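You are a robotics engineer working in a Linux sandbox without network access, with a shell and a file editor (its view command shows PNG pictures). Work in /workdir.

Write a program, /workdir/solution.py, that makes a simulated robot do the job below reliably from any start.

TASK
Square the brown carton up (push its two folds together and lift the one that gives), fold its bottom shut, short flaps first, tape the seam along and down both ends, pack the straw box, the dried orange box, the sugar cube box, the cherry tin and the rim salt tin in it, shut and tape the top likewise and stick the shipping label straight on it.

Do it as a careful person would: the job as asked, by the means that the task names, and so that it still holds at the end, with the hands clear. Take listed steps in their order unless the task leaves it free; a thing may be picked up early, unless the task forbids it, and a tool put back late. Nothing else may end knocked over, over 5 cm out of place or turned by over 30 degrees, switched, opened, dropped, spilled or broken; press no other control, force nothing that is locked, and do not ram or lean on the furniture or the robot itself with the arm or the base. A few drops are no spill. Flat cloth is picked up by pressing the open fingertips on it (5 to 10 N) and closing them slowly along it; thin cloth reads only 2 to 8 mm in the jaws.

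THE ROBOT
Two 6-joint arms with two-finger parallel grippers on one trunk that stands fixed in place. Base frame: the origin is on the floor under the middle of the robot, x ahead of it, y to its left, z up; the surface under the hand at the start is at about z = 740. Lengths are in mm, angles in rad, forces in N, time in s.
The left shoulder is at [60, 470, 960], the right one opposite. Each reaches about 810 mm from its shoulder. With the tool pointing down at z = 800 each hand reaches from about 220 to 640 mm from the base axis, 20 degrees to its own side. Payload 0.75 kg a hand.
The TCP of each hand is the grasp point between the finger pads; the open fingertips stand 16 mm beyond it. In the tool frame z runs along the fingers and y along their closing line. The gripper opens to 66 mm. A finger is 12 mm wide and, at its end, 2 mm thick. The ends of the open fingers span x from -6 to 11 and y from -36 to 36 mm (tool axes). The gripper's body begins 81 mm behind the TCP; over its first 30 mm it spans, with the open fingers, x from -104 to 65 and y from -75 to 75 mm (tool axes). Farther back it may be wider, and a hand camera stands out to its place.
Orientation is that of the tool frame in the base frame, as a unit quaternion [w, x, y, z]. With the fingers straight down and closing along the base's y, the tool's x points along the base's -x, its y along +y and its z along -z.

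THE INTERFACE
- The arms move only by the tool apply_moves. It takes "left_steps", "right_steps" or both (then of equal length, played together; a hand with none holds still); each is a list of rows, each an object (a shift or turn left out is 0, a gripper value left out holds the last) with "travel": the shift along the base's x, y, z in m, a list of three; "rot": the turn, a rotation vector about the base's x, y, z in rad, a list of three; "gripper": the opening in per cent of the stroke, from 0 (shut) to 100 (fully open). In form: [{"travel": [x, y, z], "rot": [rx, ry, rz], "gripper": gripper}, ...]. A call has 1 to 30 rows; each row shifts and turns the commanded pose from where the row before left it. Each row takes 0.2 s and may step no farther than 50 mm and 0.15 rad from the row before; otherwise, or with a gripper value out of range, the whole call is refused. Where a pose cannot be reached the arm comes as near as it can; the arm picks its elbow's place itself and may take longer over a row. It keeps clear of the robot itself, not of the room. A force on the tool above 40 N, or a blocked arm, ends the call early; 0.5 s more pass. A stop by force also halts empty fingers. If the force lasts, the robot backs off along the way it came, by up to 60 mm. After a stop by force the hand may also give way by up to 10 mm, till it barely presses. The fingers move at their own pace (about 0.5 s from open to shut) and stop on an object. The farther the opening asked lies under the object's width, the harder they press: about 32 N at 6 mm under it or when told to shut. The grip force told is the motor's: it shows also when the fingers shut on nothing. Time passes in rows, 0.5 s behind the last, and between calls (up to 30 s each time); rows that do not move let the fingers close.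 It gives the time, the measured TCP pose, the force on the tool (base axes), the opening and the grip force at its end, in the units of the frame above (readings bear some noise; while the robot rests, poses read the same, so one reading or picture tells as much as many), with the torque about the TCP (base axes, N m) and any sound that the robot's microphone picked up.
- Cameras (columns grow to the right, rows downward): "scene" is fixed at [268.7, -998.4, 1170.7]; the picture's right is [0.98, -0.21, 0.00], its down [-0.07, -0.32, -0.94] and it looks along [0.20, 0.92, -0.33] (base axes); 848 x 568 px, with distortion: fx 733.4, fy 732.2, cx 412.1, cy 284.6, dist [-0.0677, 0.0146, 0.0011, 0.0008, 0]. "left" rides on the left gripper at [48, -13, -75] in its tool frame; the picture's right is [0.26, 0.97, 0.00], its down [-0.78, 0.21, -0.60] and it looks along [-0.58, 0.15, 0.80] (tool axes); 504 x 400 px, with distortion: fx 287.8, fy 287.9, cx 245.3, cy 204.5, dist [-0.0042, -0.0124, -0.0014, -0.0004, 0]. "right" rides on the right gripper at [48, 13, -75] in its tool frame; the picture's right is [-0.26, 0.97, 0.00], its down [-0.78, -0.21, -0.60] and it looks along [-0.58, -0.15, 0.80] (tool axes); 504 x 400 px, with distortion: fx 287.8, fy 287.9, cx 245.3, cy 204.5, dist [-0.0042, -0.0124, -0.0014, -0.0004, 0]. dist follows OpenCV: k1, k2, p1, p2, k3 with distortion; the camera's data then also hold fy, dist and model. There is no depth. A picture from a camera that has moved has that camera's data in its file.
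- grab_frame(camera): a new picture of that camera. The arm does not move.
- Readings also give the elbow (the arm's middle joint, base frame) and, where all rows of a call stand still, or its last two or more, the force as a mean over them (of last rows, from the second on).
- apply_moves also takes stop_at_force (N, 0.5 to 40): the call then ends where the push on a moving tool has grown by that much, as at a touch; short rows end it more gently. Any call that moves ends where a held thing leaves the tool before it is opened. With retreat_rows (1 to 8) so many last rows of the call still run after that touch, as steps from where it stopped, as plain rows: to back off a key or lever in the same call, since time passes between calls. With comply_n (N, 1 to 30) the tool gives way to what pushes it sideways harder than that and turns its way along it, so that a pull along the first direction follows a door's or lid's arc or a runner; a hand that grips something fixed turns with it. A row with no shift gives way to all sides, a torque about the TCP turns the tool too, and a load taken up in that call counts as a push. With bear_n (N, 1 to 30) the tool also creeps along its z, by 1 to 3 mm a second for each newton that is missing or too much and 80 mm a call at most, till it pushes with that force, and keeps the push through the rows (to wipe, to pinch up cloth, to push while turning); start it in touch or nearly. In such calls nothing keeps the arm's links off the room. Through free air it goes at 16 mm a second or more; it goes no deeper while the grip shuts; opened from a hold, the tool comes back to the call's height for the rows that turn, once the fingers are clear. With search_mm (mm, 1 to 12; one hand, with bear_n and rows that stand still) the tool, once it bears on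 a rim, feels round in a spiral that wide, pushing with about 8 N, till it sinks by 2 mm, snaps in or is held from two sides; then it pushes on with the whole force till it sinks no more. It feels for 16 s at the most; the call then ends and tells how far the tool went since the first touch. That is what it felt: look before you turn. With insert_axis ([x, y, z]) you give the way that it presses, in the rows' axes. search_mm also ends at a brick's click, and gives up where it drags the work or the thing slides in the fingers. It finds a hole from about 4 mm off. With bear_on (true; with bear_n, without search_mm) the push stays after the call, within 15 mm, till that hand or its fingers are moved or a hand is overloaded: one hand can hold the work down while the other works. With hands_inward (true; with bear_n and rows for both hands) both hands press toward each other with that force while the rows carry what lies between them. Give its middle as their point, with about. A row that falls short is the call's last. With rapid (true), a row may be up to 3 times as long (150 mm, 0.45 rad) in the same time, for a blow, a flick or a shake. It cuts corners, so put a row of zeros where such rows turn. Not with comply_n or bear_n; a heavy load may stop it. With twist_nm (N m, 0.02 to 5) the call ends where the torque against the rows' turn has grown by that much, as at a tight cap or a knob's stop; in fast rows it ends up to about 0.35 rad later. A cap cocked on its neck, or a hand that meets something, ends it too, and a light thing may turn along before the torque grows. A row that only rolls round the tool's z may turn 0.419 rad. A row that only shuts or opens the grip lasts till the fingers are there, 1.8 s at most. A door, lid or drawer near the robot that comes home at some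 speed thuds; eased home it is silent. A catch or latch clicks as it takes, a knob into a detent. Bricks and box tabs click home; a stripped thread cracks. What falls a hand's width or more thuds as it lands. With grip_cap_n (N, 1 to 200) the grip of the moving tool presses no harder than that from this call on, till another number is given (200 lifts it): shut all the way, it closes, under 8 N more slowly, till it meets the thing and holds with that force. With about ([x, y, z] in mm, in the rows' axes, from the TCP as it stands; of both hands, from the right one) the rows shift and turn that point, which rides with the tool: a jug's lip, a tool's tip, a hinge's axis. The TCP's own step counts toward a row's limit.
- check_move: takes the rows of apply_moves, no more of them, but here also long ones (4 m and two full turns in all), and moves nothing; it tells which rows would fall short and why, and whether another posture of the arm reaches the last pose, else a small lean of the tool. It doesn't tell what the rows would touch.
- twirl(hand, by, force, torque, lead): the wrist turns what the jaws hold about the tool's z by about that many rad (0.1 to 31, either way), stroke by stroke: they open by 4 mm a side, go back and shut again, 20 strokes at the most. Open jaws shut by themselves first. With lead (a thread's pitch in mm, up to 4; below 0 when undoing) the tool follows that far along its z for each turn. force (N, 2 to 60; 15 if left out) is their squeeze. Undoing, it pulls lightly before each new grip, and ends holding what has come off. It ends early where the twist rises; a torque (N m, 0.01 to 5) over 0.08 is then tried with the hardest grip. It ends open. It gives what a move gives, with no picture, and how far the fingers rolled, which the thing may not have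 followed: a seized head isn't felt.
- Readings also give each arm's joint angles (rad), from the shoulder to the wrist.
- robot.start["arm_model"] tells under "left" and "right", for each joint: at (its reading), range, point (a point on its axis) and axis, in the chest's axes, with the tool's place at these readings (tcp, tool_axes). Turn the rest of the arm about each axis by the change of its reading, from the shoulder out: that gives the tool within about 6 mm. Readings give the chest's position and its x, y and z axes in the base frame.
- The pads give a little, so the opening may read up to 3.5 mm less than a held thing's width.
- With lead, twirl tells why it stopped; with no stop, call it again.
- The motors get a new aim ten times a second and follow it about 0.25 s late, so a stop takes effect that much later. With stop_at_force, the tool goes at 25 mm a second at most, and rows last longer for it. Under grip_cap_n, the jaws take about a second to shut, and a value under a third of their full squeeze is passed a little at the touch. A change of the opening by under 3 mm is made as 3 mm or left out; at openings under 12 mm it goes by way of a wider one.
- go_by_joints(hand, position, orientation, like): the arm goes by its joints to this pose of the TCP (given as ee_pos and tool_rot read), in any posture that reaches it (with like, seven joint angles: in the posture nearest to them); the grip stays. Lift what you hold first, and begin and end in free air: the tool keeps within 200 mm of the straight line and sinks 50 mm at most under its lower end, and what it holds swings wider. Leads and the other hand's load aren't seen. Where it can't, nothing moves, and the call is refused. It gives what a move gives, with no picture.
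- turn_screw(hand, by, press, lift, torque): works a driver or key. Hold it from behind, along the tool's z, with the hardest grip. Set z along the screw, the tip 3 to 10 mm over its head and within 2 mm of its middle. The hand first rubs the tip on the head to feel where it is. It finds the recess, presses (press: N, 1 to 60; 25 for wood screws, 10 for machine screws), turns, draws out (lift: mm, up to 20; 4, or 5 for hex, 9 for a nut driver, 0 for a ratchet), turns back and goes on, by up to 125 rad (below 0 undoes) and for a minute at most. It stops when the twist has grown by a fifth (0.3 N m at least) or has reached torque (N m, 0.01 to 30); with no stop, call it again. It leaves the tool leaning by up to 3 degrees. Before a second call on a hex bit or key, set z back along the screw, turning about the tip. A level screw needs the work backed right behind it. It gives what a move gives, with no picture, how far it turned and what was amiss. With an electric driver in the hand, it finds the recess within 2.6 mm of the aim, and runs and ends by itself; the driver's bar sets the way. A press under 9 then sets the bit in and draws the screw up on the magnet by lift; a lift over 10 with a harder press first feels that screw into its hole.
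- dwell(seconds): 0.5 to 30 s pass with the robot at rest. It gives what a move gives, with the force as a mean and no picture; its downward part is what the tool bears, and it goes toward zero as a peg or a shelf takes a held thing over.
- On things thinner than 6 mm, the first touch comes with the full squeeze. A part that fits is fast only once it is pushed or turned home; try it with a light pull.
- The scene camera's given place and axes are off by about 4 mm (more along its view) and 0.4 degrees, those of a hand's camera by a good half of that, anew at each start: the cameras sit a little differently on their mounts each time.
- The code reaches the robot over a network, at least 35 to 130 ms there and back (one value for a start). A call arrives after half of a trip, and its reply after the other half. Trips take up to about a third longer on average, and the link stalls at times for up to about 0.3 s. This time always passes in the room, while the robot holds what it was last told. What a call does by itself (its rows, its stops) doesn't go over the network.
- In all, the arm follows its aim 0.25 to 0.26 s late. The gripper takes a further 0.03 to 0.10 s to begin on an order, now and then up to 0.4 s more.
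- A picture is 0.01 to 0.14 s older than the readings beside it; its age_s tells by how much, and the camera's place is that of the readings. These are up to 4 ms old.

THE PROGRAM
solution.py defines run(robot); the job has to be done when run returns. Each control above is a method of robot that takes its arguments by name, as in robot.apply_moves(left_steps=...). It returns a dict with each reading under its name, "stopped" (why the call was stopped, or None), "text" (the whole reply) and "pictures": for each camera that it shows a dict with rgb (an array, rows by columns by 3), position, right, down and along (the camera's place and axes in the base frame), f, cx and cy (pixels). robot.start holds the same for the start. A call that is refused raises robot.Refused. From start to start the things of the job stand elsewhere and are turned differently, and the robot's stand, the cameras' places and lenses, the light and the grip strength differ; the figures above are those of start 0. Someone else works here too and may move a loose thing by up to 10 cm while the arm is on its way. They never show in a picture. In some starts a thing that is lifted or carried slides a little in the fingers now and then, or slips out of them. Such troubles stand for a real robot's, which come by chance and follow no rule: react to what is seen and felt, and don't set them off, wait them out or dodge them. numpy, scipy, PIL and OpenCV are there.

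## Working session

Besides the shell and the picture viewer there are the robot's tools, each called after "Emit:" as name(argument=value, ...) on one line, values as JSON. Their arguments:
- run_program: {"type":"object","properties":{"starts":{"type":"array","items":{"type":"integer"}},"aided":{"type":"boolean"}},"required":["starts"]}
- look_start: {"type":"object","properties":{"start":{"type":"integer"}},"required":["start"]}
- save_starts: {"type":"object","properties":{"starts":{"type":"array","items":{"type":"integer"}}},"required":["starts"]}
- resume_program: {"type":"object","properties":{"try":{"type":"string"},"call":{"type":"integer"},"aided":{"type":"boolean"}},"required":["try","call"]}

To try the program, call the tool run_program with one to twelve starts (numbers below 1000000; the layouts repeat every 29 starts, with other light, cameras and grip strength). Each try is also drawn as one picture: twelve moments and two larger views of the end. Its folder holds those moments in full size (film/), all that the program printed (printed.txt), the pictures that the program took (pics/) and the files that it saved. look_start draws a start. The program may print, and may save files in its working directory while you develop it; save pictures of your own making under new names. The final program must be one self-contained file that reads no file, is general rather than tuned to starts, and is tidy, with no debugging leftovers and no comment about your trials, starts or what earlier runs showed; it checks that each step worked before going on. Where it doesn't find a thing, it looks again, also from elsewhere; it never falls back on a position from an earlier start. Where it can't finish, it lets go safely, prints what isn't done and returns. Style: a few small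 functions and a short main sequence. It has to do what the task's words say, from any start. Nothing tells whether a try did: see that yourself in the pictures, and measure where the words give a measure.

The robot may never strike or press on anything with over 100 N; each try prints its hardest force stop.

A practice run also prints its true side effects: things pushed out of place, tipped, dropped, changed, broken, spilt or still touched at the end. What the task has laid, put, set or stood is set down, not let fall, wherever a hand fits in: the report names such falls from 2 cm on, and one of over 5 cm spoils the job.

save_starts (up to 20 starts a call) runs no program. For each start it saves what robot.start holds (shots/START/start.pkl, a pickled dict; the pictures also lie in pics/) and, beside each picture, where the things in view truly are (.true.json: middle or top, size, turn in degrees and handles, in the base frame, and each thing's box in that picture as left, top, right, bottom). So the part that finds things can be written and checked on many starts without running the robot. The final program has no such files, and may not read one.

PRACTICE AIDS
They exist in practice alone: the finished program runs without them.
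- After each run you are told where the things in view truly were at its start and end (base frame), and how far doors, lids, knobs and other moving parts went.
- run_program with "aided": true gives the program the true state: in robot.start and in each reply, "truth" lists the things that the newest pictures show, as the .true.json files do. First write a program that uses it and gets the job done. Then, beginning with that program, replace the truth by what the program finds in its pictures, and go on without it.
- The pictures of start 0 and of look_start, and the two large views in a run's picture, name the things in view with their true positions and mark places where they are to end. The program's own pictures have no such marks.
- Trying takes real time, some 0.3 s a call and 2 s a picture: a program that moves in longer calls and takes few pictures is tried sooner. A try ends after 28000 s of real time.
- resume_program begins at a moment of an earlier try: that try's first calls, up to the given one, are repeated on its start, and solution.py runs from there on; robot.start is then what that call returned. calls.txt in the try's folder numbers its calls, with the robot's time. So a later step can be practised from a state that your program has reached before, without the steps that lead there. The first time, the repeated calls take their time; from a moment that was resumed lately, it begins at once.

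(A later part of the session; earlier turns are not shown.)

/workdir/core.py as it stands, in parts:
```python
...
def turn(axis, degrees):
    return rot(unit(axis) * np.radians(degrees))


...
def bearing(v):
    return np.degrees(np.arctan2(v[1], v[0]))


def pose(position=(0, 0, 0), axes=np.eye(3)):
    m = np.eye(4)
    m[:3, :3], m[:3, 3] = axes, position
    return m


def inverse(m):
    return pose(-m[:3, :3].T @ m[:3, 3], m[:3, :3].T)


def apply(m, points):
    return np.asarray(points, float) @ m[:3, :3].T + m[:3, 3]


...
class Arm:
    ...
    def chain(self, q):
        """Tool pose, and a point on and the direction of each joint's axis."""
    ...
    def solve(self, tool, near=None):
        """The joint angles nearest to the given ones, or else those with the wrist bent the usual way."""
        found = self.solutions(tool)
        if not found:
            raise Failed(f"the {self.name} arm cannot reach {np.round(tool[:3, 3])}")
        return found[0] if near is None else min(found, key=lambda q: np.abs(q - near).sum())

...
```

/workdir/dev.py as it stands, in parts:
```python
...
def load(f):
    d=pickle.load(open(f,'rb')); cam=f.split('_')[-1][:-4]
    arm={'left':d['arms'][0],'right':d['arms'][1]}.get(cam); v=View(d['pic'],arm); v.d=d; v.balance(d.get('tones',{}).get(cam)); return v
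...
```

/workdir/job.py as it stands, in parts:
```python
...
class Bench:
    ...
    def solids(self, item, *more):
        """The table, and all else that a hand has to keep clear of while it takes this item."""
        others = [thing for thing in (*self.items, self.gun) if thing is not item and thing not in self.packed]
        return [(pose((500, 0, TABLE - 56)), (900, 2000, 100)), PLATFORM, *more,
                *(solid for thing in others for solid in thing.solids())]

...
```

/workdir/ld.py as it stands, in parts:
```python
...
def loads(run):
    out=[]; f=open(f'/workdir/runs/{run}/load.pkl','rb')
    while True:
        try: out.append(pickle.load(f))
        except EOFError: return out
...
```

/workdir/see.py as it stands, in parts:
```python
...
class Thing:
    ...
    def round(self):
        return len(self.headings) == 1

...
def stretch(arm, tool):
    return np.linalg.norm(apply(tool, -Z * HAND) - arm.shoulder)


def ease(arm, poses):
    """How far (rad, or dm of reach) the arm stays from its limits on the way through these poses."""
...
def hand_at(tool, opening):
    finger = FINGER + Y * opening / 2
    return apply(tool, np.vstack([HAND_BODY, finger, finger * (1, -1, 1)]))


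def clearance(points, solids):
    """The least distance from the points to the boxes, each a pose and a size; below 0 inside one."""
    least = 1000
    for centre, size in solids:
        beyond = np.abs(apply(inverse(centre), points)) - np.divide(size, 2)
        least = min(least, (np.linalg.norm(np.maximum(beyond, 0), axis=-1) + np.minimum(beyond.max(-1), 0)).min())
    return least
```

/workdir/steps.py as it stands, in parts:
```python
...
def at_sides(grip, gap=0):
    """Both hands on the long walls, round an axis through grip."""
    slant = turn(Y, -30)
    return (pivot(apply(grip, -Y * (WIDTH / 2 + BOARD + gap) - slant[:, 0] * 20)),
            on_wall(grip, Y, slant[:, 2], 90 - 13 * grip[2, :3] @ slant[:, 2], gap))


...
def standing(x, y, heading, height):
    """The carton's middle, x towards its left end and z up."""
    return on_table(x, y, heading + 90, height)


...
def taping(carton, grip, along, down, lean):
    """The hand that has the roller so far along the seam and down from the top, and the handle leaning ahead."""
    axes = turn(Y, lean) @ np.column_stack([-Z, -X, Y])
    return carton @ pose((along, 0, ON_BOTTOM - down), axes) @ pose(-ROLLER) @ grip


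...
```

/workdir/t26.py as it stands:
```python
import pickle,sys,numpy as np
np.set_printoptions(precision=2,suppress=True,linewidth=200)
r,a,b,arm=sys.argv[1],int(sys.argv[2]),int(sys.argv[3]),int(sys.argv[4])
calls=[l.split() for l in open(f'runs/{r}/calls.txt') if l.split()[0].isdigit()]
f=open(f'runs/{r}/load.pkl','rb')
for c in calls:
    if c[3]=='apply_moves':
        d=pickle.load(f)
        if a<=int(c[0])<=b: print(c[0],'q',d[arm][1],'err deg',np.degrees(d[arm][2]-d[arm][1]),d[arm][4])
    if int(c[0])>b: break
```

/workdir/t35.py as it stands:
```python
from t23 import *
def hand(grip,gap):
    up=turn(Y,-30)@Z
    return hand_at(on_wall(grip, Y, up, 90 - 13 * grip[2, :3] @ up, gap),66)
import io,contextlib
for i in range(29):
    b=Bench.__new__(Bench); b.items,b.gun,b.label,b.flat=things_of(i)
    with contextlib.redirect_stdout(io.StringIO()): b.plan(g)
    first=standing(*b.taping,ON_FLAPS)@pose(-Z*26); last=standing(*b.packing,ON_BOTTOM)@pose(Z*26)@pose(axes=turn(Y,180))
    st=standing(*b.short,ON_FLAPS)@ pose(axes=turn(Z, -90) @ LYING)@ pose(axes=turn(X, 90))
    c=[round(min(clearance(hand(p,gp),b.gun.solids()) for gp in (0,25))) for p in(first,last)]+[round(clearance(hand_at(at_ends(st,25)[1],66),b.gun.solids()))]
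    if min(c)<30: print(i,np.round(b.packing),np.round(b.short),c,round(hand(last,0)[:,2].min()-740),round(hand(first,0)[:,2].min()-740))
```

View /workdir/v/m.png

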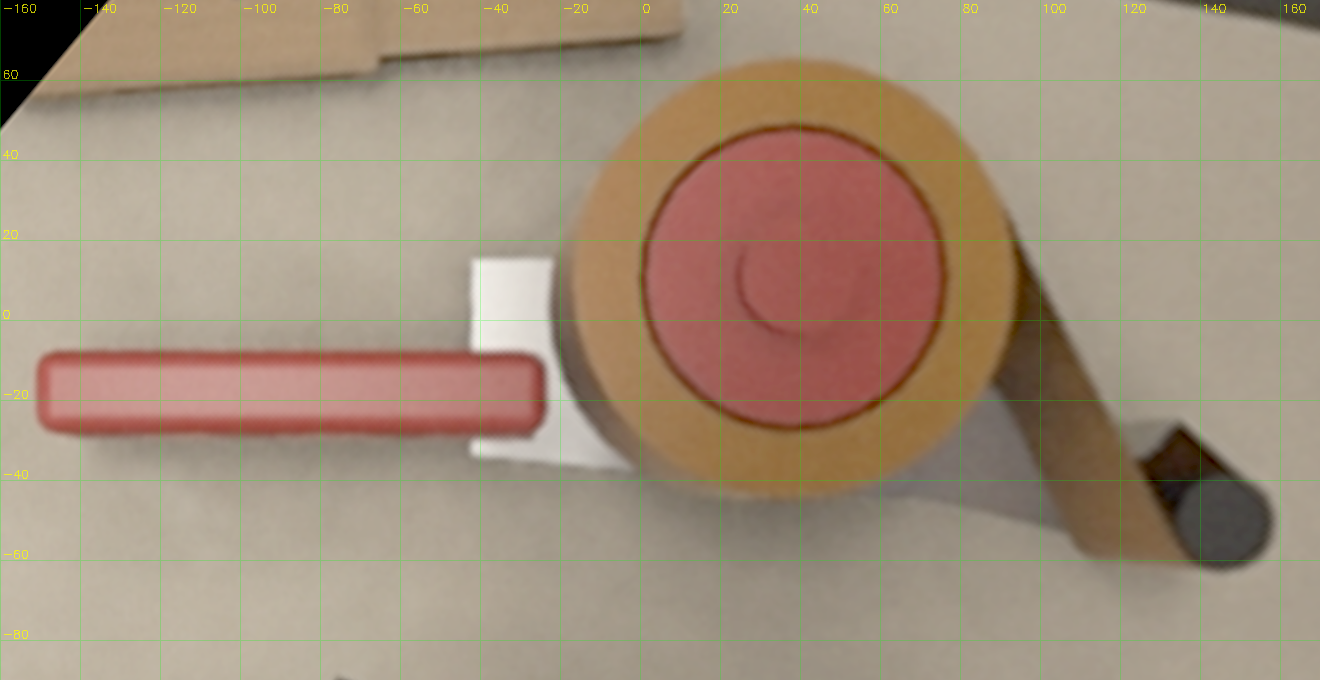

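```bash
cd /workdir; sed -n 74,107p runs/097_start67/log.txt | cut -c1-230; grep -h "in hand" runs/097_start*/log.txt | cut -c1-100
```

```text
#235 second shut front [387.0, -79.0, 876.0] -27.0 90 in [427.0, -2.0, 921.0] -27.0 kB=90 fB=88 lB=90 lw=87.7 rB=90 rw=87.7
#237 left off front [388.0, -78.0, 876.0] -27.0 90 in [428.0, -2.0, 921.0] -27.0 kB=90 fB=88 lB=90 lw=87.7 rB=90 rw=87.7
#241 clamped front [389.0, -77.0, 876.0] -27.0 90 in [429.0, 0.0, 921.0] -27.0 kB=90 fB=90 lB=90 lw=87.7 rB=90 rw=87.7
#241  l p[382  29 936] e[2.1 0.3 4. ] er[-0.9  0.2  0.7] F[ 0 -2 20] w0.0 q[0.7 0.4 1.8 1.7 0.8 1. ]
#243 off front [389.0, -77.0, 876.0] -27.0 90 in [429.0, 0.0, 921.0] -27.0 kB=90 fB=90 fT=4 lB=90 lw=87.7 rB=90
== mark long at call 243
#247 located [429.1  -1.4 877. ] 62.0 sq 92.5 [90 90 90 90] m 0.63 | #247  front [389.0, -76.0, 876.0] -27.0 90 in [429.0, 1.0, 921.0] -27.0 kB=90 fB=90 fT=4 lB=90 lw=87.7 rB=90
#249 tape g seen true [564.0, -228.0, 769.0] 2.0 tilt 0 STALE est [ 560.8 -229.8    1.6] score 0.87 m 1.00
#257 gripped gun [564.0, -230.0, 769.0] -1.0 0 740.0 grip at [-52.  -13.8  -2.3] beta 12.3 w 24.8 F 11.8 e [ 0.  3. -0.] [-0.21  0.72 -2.19] 
#259 tight gun [592.0, -237.0, 836.0] -1.0 27 739.0 grip at [-56.1 -14.   -5.6] beta 40.4 w 24.1 F 23.3 e [-1.  3. -1.] [-0.16  0.97 -2.32] 
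#260 lifted gun [557.0, -238.0, 938.0] 7.0 66 779.0 grip at [-53.8 -14.2  -9.1] beta 51.5 w 22.9 F 20.3 e [-1.  7.  1.] [ 0.16  1.86 -2.48] 
#262 hanging gun [422.0, -422.0, 1026.0] 56.0 102 869.0 grip at [-55.6 -22.    0.2] beta 52.7 w 21.8 F 23.7 e [ 1. -2.  0.] [ 0.88  1.21 -1.46] 
in hand (array([-53.29, -14.89,  -2.68,   0.57,  52.29]), np.float64(0.3024390243902439))
== mark gun at call 263
#266 to [-152   55   11] beta 53 roller -165 47 across -2 psi 12 F 10 -13 e [-1.  2.  4.] #266  front [389.0, -76.0, 876.0] -27.0 90 in [429.0, 1.0, 921.0] -27.0 kB=90 fB=90 lB=90 lw=87.7 rB=90
#267 to [-148   55   11] beta 52 roller -159 52 across -2 psi 12 F -7 -3 e [ 1. -1. -1.] #267  =
#268 to [-148   55   11] beta 53 roller -160 52 across -2 psi 12 F -6 -3 e [ 1. -1.  1.] #268  =
  #270 >> ['heard: rip']
#270 to [-136   55   11] beta 53 roller -143 52 across -5 psi 13 F -8 -4 e [ 7. -2.  0.] #270  =
#271 to [-136    8   11] beta 53 roller -139 -2 across -7 psi 13 F 5 -11 e [12. -2.  7.] #271  =
  #273 >> ['heard: snap']
#275 back gun [535.0, -214.0, 934.0] 7.0 65 781.0 grip at [-55.7 -14.1  -7.5] beta 51.7 w 21.8 F 24.2 e [2. 0. 1.] [ 0.09  1.9  -2.69] 
#276 nose down gun [595.0, -209.0, 841.0] 5.0 31 736.0 grip at [-59.  -14.3  -5.3] beta 44.8 w 21.8 F 23.7 e [ 2.  2. 10.] [-0.11  0.96 -2.62] 
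#278 lying gun [565.0, -212.0, 769.0] 5.0 0 740.0 grip at [-55.  -13.9   1.7] beta 12.6 w 21.8 F 11.9 e [1. 1. 2.] [-0.15  0.68 -2.54] 
#280 let go gun [565.0, -212.0, 769.0] 5.0 0 740.0 grip at [-56.3 -11.6 143.4] beta 12.4 w 45.9 F 0.0 e [-1.  2.  1.] [-0.1   1.03 -2.6 ] 
#283 tape g seen true [565.0, -212.0, 769.0] 5.0 tilt 0 STALE est [ 560.7 -212.7    4.2] score 0.90 m 0.98
Trying again, as the right arm cannot reach [ 545.  -60. 1127.].
#293 located [426.7  12.1 877. ] 57.1 sq 90.9 [50 80 50 80] m 0.73 | #293  front [382.0, -57.0, 876.0] -32.0 90 in [428.0, 17.0, 921.0] -32.0 kB=53 fB=53 lB=89 lw=87.8 rB=89 rw=87.8
#294 above =
Trying again, as the right arm cannot reach [ 442.   20. 1034.].
#304 located [426.6  13.8 877. ] 57.5 sq 91.3 [50 80 50 80] m 0.82 | #304  =
#305 above =
Stopped, as the right arm cannot reach [ 442.   22. 1034.]. Not done: shutting and taping the bottom; turning the carton upright; packing the five things; shutting and taping the top; sticking the label on.
DONE
in hand (array([-52.21, -16.25,  -6.21,   0.39,  50.89]), np.float64(0.319047619047619))
in hand (array([-51.58, -16.03,  -1.  ,   0.86,  45.05]), np.float64(0.4052631578947368))
in hand (array([-53.31, -15.59, -10.88,   0.57,  46.37]), np.float64(0.4368932038834951))
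in hand (array([-52.11, -15.02,  -6.89,   0.23,  48.17]), np.float64(0.39705882352941174))
in hand (array([-48.12, -17.44,  -6.06,   0.55,  42.55]), np.float64(0.44808743169398907))
in hand (array([-50.25, -16.94,  -6.65,   0.64,  42.6 ]), np.float64(0.48663101604278075))
in hand (array([-53.29, -14.89,  -2.68,   0.57,  52.29]), np.float64(0.3024390243902439))
in hand (array([-52.6 , -17.65,  -7.73,   0.34,  42.02]), np.float64(0.42105263157894735))
in hand (array([-51.2 , -16.86,  -7.89,   0.36,  41.55]), np.float64(0.4421052631578947))
in hand (array([-48.94, -18.2 ,  -4.65,   0.22,  44.7 ]), np.float64(0.46236559139784944))
in hand (array([-50.67, -18.29,  -8.62,   0.4 ,  44.65]), np.float64(0.387434554973822))
in hand (array([-53.24, -15.19,  -6.01,   0.55,  39.2 ]), np.float64(0.4919786096256685))
in hand (array([-52.87, -15.36,  -5.94,   0.51,  38.93]), np.float64(0.4673913043478261))
in hand (array([-54.57, -15.08,  -9.07,   0.88,  42.58]), np.float64(0.4444444444444444))
in hand (array([-49.82, -15.29,  -8.55,   0.75,  45.41]), np.float64(0.40404040404040403))
in hand (array([-53.28, -15.75,  -5.65,   0.4 ,  40.58]), np.float64(0.45054945054945056))
in hand (array([-53.73, -15.82,  -7.94,   0.46,  43.39]), np.float64(0.4095744680851064))
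in hand (array([-53.86, -17.01,  -6.9 ,   0.65,  45.64]), np.float64(0.3917525773195876))
in hand (array([-52.23, -16.22,  -6.11,   0.71,  41.78]), np.float64(0.489247311827957))
in hand (array([-53.37, -17.21,  -6.16,   0.69,  43.02]), np.float64(0.42857142857142855))
in hand (array([-52.67, -15.92,  -7.76,   0.17,  47.15]), np.float64(0.40625))
in hand (array([-49.76, -15.12,  -7.99,   0.45,  46.54]), np.float64(0.4473684210526316))
in hand (array([-48.07, -15.68,  -6.51,   0.26,  40.46]), np.float64(0.4143646408839779))
in hand (array([-50.11, -15.77,  -8.1 ,   0.34,  40.56]), np.float64(0.43548387096774194))
```

```bash
cd /workdir; cat > t41.py <<'E'
from t23 import *
def e(c,beta,st): 
    grip=pose((-53,-16,-6),turn(Y,-beta)@turn(X,180)); return ease(R,[taping(c,grip,*st)])
def dist(c,beta,st):
    grip=pose((-53,-16,-6),turn(Y,-beta)@turn(X,180)); return 605-stretch(R,taping(c,grip,*st))
for place in ((426,0,63),(426,0,57),(436,10,63),(410,-70,60),(410,-20,66)):
  c=standing(*place,ON_FLAPS); print(place)
  for st in [(-END-22,55,14),(-END-12,55,11),(-END,30,11),(-END,8,11),(-END,12,16),(-END,8,18),(-END,-12,14),(-END,-12,24),(-END+12,-18,25),(-108,-12,16),(-108,-12,26),(-60,-12,20),(-60,-12,28),(0,-12,28),(0,-12,34),(118,-12,53),(END+12,-12,55),(END,60,55),(END+22,58,40),(END+20,-35,38)]:
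    print('   ',np.round(st),*['%5.2f (%3.0f)'%(e(c,b,st),dist(c,b,st)) for b in (39,46,53)])
E
python3 t41.py | head -64
```

```text
(426, 0, 63)
    [-158.   55.   14.]  0.59 ( 61)  0.42 ( 42)  0.22 ( 22)
    [-148.   55.   11.]  0.58 ( 58)  0.38 ( 38)  0.17 ( 17)
    [-136.   30.   11.]  0.51 ( 51)  0.31 ( 31)  0.10 ( 10)
    [-136.    8.   11.]  0.41 ( 41)  0.20 ( 20) -1.00 ( -1)
    [-136.   12.   16.]  0.55 ( 55)  0.35 ( 35)  0.13 ( 13)
    [-136.    8.   18.]  0.58 ( 58)  0.37 ( 37)  0.16 ( 16)
    [-136.  -12.   14.]  0.37 ( 37)  0.17 ( 17) -1.00 ( -4)
    [-136.  -12.   24.]  0.61 ( 62)  0.41 ( 41)  0.20 ( 20)
    [-124.  -18.   25.]  0.61 ( 64)  0.43 ( 43)  0.22 ( 22)
    [-108  -12   16]  0.51 ( 51)  0.30 ( 30)  0.08 (  8)
    [-108  -12   26]  0.57 ( 73)  0.52 ( 52)  0.30 ( 30)
    [-60 -12  20]  0.62 ( 70)  0.49 ( 49)  0.26 ( 26)
    [-60 -12  28]  0.56 ( 84)  0.62 ( 62)  0.40 ( 40)
    [  0 -12  28]  0.61 ( 87)  0.64 ( 64)  0.40 ( 40)
    [  0 -12  34]  0.62 ( 93)  0.70 ( 70)  0.47 ( 47)
    [118 -12  53]  0.68 ( 68)  0.44 ( 44)  0.20 ( 20)
    [148. -12.  55.]  0.53 ( 53)  0.29 ( 29)  0.05 (  5)
    [136.  60.  55.]  0.60 ( 80)  0.53 ( 57)  0.32 ( 32)
    [158.  58.  40.]  0.73 ( 83)  0.59 ( 59)  0.35 ( 35)
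    [156. -35.  38.]  0.46 ( 46)  0.21 ( 21) -1.00 ( -3)
(426, 0, 57)
    [-158.   55.   14.]  0.52 ( 77)  0.56 ( 56)  0.35 ( 35)
    [-148.   55.   11.]  0.55 ( 74)  0.53 ( 53)  0.31 ( 31)
    [-136.   30.   11.]  0.61 ( 66)  0.45 ( 45)  0.22 ( 22)
    [-136.    8.   11.]  0.55 ( 55)  0.33 ( 33)  0.11 ( 11)
    [-136.   12.   16.]  0.61 ( 66)  0.45 ( 45)  0.22 ( 22)
    [-136.    8.   18.]  0.60 ( 68)  0.46 ( 46)  0.24 ( 24)
    [-136.  -12.   14.]  0.50 ( 50)  0.28 ( 28)  0.06 (  6)
    [-136.  -12.   24.]  0.60 ( 68)  0.47 ( 47)  0.24 ( 24)
    [-124.  -18.   25.]  0.62 ( 68)  0.47 ( 47)  0.24 ( 24)
    [-108  -12   16]  0.59 ( 59)  0.37 ( 37)  0.14 ( 14)
    [-108  -12   26]  0.59 ( 75)  0.53 ( 53)  0.30 ( 30)
    [-60 -12  20]  0.64 ( 71)  0.48 ( 48)  0.25 ( 25)
    [-60 -12  28]  0.62 ( 79)  0.57 ( 57)  0.33 ( 33)
    [  0 -12  28]  0.70 ( 75)  0.51 ( 51)  0.27 ( 27)
    [  0 -12  34]  0.73 ( 77)  0.54 ( 54)  0.30 ( 30)
    [118 -12  53]  0.31 ( 31)  0.07 (  7) -1.00 (-18)
    [148. -12.  55.]  0.13 ( 13) -1.00 (-11) -1.00 (-35)
    [136.  60.  55.]  0.40 ( 40)  0.16 ( 16) -1.00 ( -8)
    [158.  58.  40.]  0.47 ( 47)  0.23 ( 23) -1.00 ( -1)
    [156. -35.  38.]  0.13 ( 13) -1.00 (-11) -1.00 (-36)
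(436, 10, 63)
    [-158.   55.   14.]  0.49 ( 49)  0.30 ( 30)  0.09 (  9)
    [-148.   55.   11.]  0.45 ( 45)  0.26 ( 26)  0.05 (  5)
    [-136.   30.   11.]  0.39 ( 39)  0.19 ( 19) -1.00 ( -2)
    [-136.    8.   11.]  0.28 ( 28)  0.08 (  8) -1.00 (-13)
    [-136.   12.   16.]  0.42 ( 42)  0.22 ( 22) -1.00 (  1)
    [-136.    8.   18.]  0.45 ( 45)  0.25 ( 25)  0.04 (  4)
    [-136.  -12.   14.]  0.26 ( 26)  0.05 (  5) -1.00 (-16)
    [-136.  -12.   24.]  0.50 ( 50)  0.30 ( 30)  0.08 (  8)
    [-124.  -18.   25.]  0.52 ( 52)  0.32 ( 32)  0.10 ( 10)
    [-108  -12   16]  0.39 ( 39)  0.18 ( 18) -1.00 ( -3)
    [-108  -12   26]  0.60 ( 61)  0.40 ( 40)  0.19 ( 19)
    [-60 -12  20]  0.59 ( 59)  0.37 ( 37)  0.14 ( 14)
    [-60 -12  28]  0.58 ( 72)  0.51 ( 51)  0.28 ( 28)
    [  0 -12  28]  0.63 ( 75)  0.53 ( 53)  0.29 ( 29)
    [  0 -12  34]  0.63 ( 82)  0.59 ( 59)  0.36 ( 36)
    [118 -12  53]  0.59 ( 59)  0.35 ( 35)  0.11 ( 11)
    [148. -12.  55.]  0.45 ( 45)  0.21 ( 21) -1.00 ( -4)
    [136.  60.  55.]  0.57 ( 71)  0.48 ( 48)  0.24 ( 24)
    [158.  58.  40.]  0.69 ( 73)  0.50 ( 50)  0.26 ( 26)
    [156. -35.  38.]  0.37 ( 37)  0.13 ( 13) -1.00 (-12)
(410, -70, 60)
```

```bash
cd /workdir; grep -A40 "== mark taped at" runs/097_start86/log.txt | cut -c1-210 | head -42; grep "^taping" runs/097_start86/log.txt; python3 t35.py
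```

```text
== mark taped at call 255
#256 above =
  #258 >> ['stopped in row 1 (right hand): the force on the tool passed its limit at 47 N (the readings are from after the stop); the commanded pose is now the measured one']
Trying again, as a move was cut short (stopped in row 1 (right hand): the force on the tool passed its limit at 47 N (the readings are from after the stop); the commanded pose is now the measured one).
#269 above =
  #271 >> ['stopped in row 1 (right hand): the force on the tool passed its limit at 49 N (the readings are from after the stop); the commanded pose is now the measured one']
Trying again, as a move was cut short (stopped in row 1 (right hand): the force on the tool passed its limit at 49 N (the readings are from after the stop); the commanded pose is now the measured one).
#282 above =
#284 near front [367.0, -148.0, 876.0] -23.0 90 in [401.0, -68.0, 921.0] -23.0 kB=90 kT=2 fB=90 fT=2 lB=90 rB=90
#286 grip front [370.0, -148.0, 877.0] -23.0 90 in [405.0, -68.0, 921.0] -23.0 kB=90 kT=1 fB=90 fT=1 lB=90 rB=90
#287 lifted front [367.0, -147.0, 940.0] -24.0 89 in [401.0, -68.0, 987.0] -24.0 kB=90 kT=1 fB=90 fT=1 lB=90 rB=90 rw=87.7
#287  l p[458  25 911] e[ 3.8  3.8 -1.8] er[0.4 0.1 0.6] F[17  8 -7] w0.0 q[ 0.6  0.7  1.6  1.7  0.9 -2.2]
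#287  r p[ 359 -165  910] e[-1.   0.5 -5.4] er[-0.5 -0.   0.2] F[ -1 -10  -9] w66.0 q[0.5 0.3 2.4 2.2 1.1 0.9]
#288 turned front [392.0, -87.0, 916.0] 115.0 90 in [359.0, 4.0, 916.0] 115.0 kB=90 kT=1 fB=90 fT=1 lB=90 rB=90 rw=87.7
#289 turned front [463.0, -23.0, 878.0] -173.0 84 in [452.0, 67.0, 843.0] -173.0 kB=90 kT=1 fB=90 fT=1 lB=90 rB=90 rw=87.7
#290 down front [468.0, -24.0, 792.0] -171.0 89 in [455.0, 62.0, 749.0] -171.0 kB=90 kT=1 fB=90 fT=1 lB=90 rB=90 rw=87.7
#290  l p[421 165 830] e[3.2 4.  0.7] er[ 0.1 -0.3  0.2] F[-14  21   6] w0.0 q[ 0.3  0.7  2.   1.7  1.2 -2.6]
#290  r p[477 -42 830] e[ 7.9  0.1 11.6] er[ 1.3 -1.  -1.2] F[ -7 -22  14] w65.7 q[ 0.5  1.1  1.2  1.5  1.3 -1.7]
#292 free front [470.0, -26.0, 792.0] -171.0 90 in [456.0, 60.0, 748.0] -171.0 kB=90 kT=1 fB=90 fT=1 lw=87.7 rw=87.7
== mark flipped at call 292
#298 located [453.8  60.3 792.8] -260.9 sq 87.8 [0 0 0 0] m 0.96 | #298  front [470.0, -26.0, 792.0] -171.0 90 in [456.0, 60.0, 748.0] -171.0 kB=90 kT=1 fT=1 rw=87.7
== mark upright at call 299
#302 straw  seen true [310.0, 404.0, 753.0] -107.0 tilt 0  est [309.6 402.9  73. ] score 0.68 m 0.91
#306 straw  gripped true [310.0, 404.0, 753.0] -107.0 tilt 0  w 35.0 e [-0.4 -0.9 -0.5] F [ 0. -0.  5.] held [309.2 402.  752.5]
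#308 straw  lifted true [311.0, 405.0, 976.0] -107.0 tilt 0  w 34.0 e [ 0.6 -0.1 -2.4] F [ 1. -0. -5.] held [310.2 402.8 975.6]
#314 straw  over true [484.0, 99.0, 809.0] 9.0 tilt 20  w 34.0 e [-0.6 -0.3 -2. ] F [ 17. -19.  -2.]
#316 straw  left true [484.0, 99.0, 760.0] 9.0 tilt 0  w 47.9 e [ 0.3 -0.3 -1.6] F [-0.  0. -6.]
  inside straw box 0.132
#321 dried  seen true [596.0, 450.0, 757.0] -164.0 tilt 0  est [596.2 449.9  15.1] score 0.69 m 0.99
#327 dried  gripped true [597.0, 449.0, 757.0] -165.0 tilt 0  w 51.2 e [1.6 0.6 0.3] F [-8.  1.  2.] held [597.8 450.5 757.3]
#329 dried  lifted true [595.0, 450.0, 980.0] -164.0 tilt 1  w 49.8 e [-0.5  0.6 -2. ] F [ 0. -0. -6.] held [595.6 450.5 980. ]
#337 dried  over true [526.0, 38.0, 816.0] -170.0 tilt 21  w 49.8 e [ 0.7 -0.5  0.1] F [-1.  2. -5.]
#338 dried  down true [525.0, 38.0, 776.0] -170.0 tilt 20  w 49.8 e [0.3 0.4 0.2] F [-1.  1.  3.]
#340 dried  left true [526.0, 35.0, 764.0] -170.0 tilt 0  w 64.0 e [ 0.1 -1.4  1.6] F [-13.  16.  -6.]
  inside dried orange box 0.089
#345 sugar  seen true [529.0, 263.0, 755.0] -141.0 tilt 0  est [531.  265.   38.6] score 0.45 m 0.70
#351 sugar  gripped true [529.0, 264.0, 755.0] -141.0 tilt 0  w 45.5 e [-1.9 -0.7 -1.4] F [ 5. -2.  5.] held [529.1 264.3 753.6]
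#353 sugar  lifted true [531.0, 262.0, 979.0] -141.0 tilt 0  w 45.2 e [ 1.  -2.  -2.2] F [-0.  0. -7.] held [532.  263.  977.8]
#359 sugar  over true [441.0, 23.0, 813.0] 9.0 tilt 19  w 45.2 e [ 0.8  0.2 -0.2] F [ 12. -12.  -4.]
#360 sugar  down true [440.0, 24.0, 774.0] 9.0 tilt 19  w 45.2 e [0.  0.9 0.5] F [ 2. -2.  2.]
#362 sugar  left true [444.0, 20.0, 761.0] 10.0 tilt 4  w 59.1 e [-0.1 -1.9 -1.6] F [ 0. -0. -5.]
taping (np.float64(410.0), -70, 69) 0.25
taping (np.float64(410.0), -70, 69) 0.25
taping (np.float64(410.0), -70, 69) 0.25
1 [410.  26.  85.] [410. -30.   3.] [91, 19, 44] 23 23
2 [415.  30.  85.] [415. -30.   3.] [38, 30, 27] 23 23
3 [410.  26.  85.] [410. -30.   3.] [21, 28, 24] 23 23
5 [430.  43.  75.] [410. -10.   3.] [20, 20, 30] 23 23
7 [410.  26.  75.] [410. -30.   3.] [11, 28, 14] 23 23
8 [410.  26.  85.] [410. -30.   3.] [27, 30, 30] 23 23
9 [465.  76.  85.] [465. -10.   3.] [32, 20, 30] 23 23
11 [410.  26.  85.] [410. -30.   3.] [42, 30, 19] 23 23
16 [410.  26.  85.] [410. -30.   3.] [20, 28, 24] 23 23
17 [430.  43.  85.] [410. -30.   3.] [20, 20, 30] 23 23
19 [390.  11.  85.] [410. -30.   3.] [72, 26, 21] 23 23
21 [410.  26.  85.] [410. -30.   3.] [15, 20, 30] 23 23
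22 [410.  26.  85.] [410. -30.   3.] [33, 26, 24] 23 23
23 [410.  26.  85.] [410. -30.   3.] [37, 30, 27] 23 23
24 [390.  11.  75.] [410. -10.   3.] [31, 4, 15] 23 23
25 [410.  26.  85.] [410. -30.   3.] [70, 21, 40] 23 23
27 [410.  26.  85.] [410. -30.   3.] [20, 24, 24] 23 23
28 [410.  26.  75.] [410. -30.   3.] [19, 30, 14] 23 23
```

```bash
cd /workdir; python3 t26.py 097_start86 255 260 1; python3 t26.py 097_start86 281 286 1; grep "tape g seen" runs/097_start86/log.txt | cut -c1-140; cat > t42.py <<'E'
from t23 import *
import pickle
S=pickle.load(open(f'runs/097_start86/marks.pkl','rb')); d=pickle.loads(S['taped']); b=d['mem']['bench']
first=b.carton@pose(-Z*26)
print(np.round(b.carton[:3,3]),bearing(b.carton[:3,0])-90, b.gun.pose[:2,3])
for gap_ in (22,10,0):
    T=at_sides(first,gap_)[1]; P=hand_at(T,66); c=[clearance(p[None],b.gun.solids()) for p in P]; i=np.argmin(c)
    print(gap_,round(c[i]),'tool',np.round(apply(inverse(T),P[i])),'world',np.round(P[i]),'gun',np.round(apply(inverse(b.gun.pose),P[i])), 'lowest',np.round(apply(inverse(T),P[P[:,2].argmin()])),P[:,2].min(), 'platform',clearance(P,[PLATFORM]))
    q=R.solve(T); print(np.round(q,2),np.round(R.chain(q)[1][2:4]))
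E
python3 t42.py
```

```text
256 q [0.4  0.   2.44 2.03 1.   1.16] err deg [ 0.26  0.09  0.14  0.21 -0.12 -0.47] [ 7.7  2.1 -4.6]
257 q [0.43 0.58 2.4  2.28 1.3  0.66] err deg [-0.24 -2.14  0.46  0.25  0.28  3.84] [ -7.7 -12.4  34.6]
258 q [0.43 0.58 2.4  2.28 1.3  0.66] err deg [-0.24 -2.03  0.18  0.25 -0.06  4.64] [2.  0.3 3. ]
259 q [0.42 0.55 2.4  2.28 1.29 0.74] err deg [ 0.   -0.    0.    0.    0.11  0.  ] [2.6 0.2 1.5]
260 q [0.42 0.55 2.4  2.28 1.29 0.74] err deg [ 0.06 -0.    0.    0.    0.11 -0.11] [ 0.4 -0.2  2.4]
282 q [ 0.4  -0.    2.44  2.03  1.    1.16] err deg [ 0.08  0.51  0.26  0.24  0.   -1.41] [ 7.5  2.3 -4.7]
283 q [0.43 0.58 2.4  2.28 1.3  0.65] err deg [ 0.14  0.18  0.29  0.2  -0.2  -0.91] [-4.7 -3.2  5.7]
284 q [0.43 0.58 2.4  2.28 1.3  0.65] err deg [ 0.09  0.18 -0.22  0.03  0.09 -0.11] [-2.6 -0.2 -5.3]
285 q [0.45 0.59 2.38 2.3  1.28 0.67] err deg [-0.25 -0.1   0.04 -0.18 -0.   -0.06] [-7.5 -7.1  4.1]
286 q [0.45 0.59 2.38 2.3  1.28 0.67] err deg [-0.2  -0.1  -0.3   0.11 -0.23  0.06] [-12.5 -18.8   5.1]
#65 tape g seen true [420.0, -276.0, 769.0] -2.0 tilt 0  est [ 419.8 -275.7   -1.8] score 0.88 m 0.99
#194 tape g seen true [420.0, -276.0, 769.0] -2.0 tilt 0 STALE est [ 420.1 -275.8   -1.8] score 0.88 m 0.97
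#250 tape g seen true [417.0, -276.0, 769.0] -1.0 tilt 0 STALE est [ 417.  -275.6   -1.3] score 0.90 m 1.00
#492 tape g seen true [435.0, -256.0, 769.0] -12.0 tilt 0 STALE est [ 434.9 -256.1  -12. ] score 0.88 m 1.00
#549 tape g seen true [422.0, -275.0, 769.0] -1.0 tilt 0 STALE est [ 421.7 -274.8   -1. ] score 0.92 m 0.99
[405. -69. 877.] 66.90692099800657 [ 416.97 -275.58]
22 -3 tool [-104.   22.  -97.] world [ 286. -283.  763.] gun [-131.  -10.   23.] lowest [-104.   22.  -97.] 763.4676826756281 platform 33.67987217634584
[0.39 0.58 2.44 2.25 1.32 0.63] [[ 258. -388. 1178.]
 [ 293. -373.  880.]]
10 8 tool [-104.   22. -135.] world [ 279. -307.  770.] gun [-137.  -35.   30.] lowest [-104.   22.  -97.] 763.4676826756281 platform 38.386584231990525
[0.43 0.59 2.4  2.28 1.3  0.65] [[ 257. -381. 1177.]
 [ 298. -362.  880.]]
0 -1 tool [-104.   22. -135.] world [ 283. -298.  770.] gun [-133.  -26.   30.] lowest [-104.   22.  -97.] 763.4676826756281 platform 42.30884427836111
[0.45 0.59 2.38 2.3  1.28 0.66] [[ 255. -375. 1176.]
 [ 302. -353.  880.]]
```

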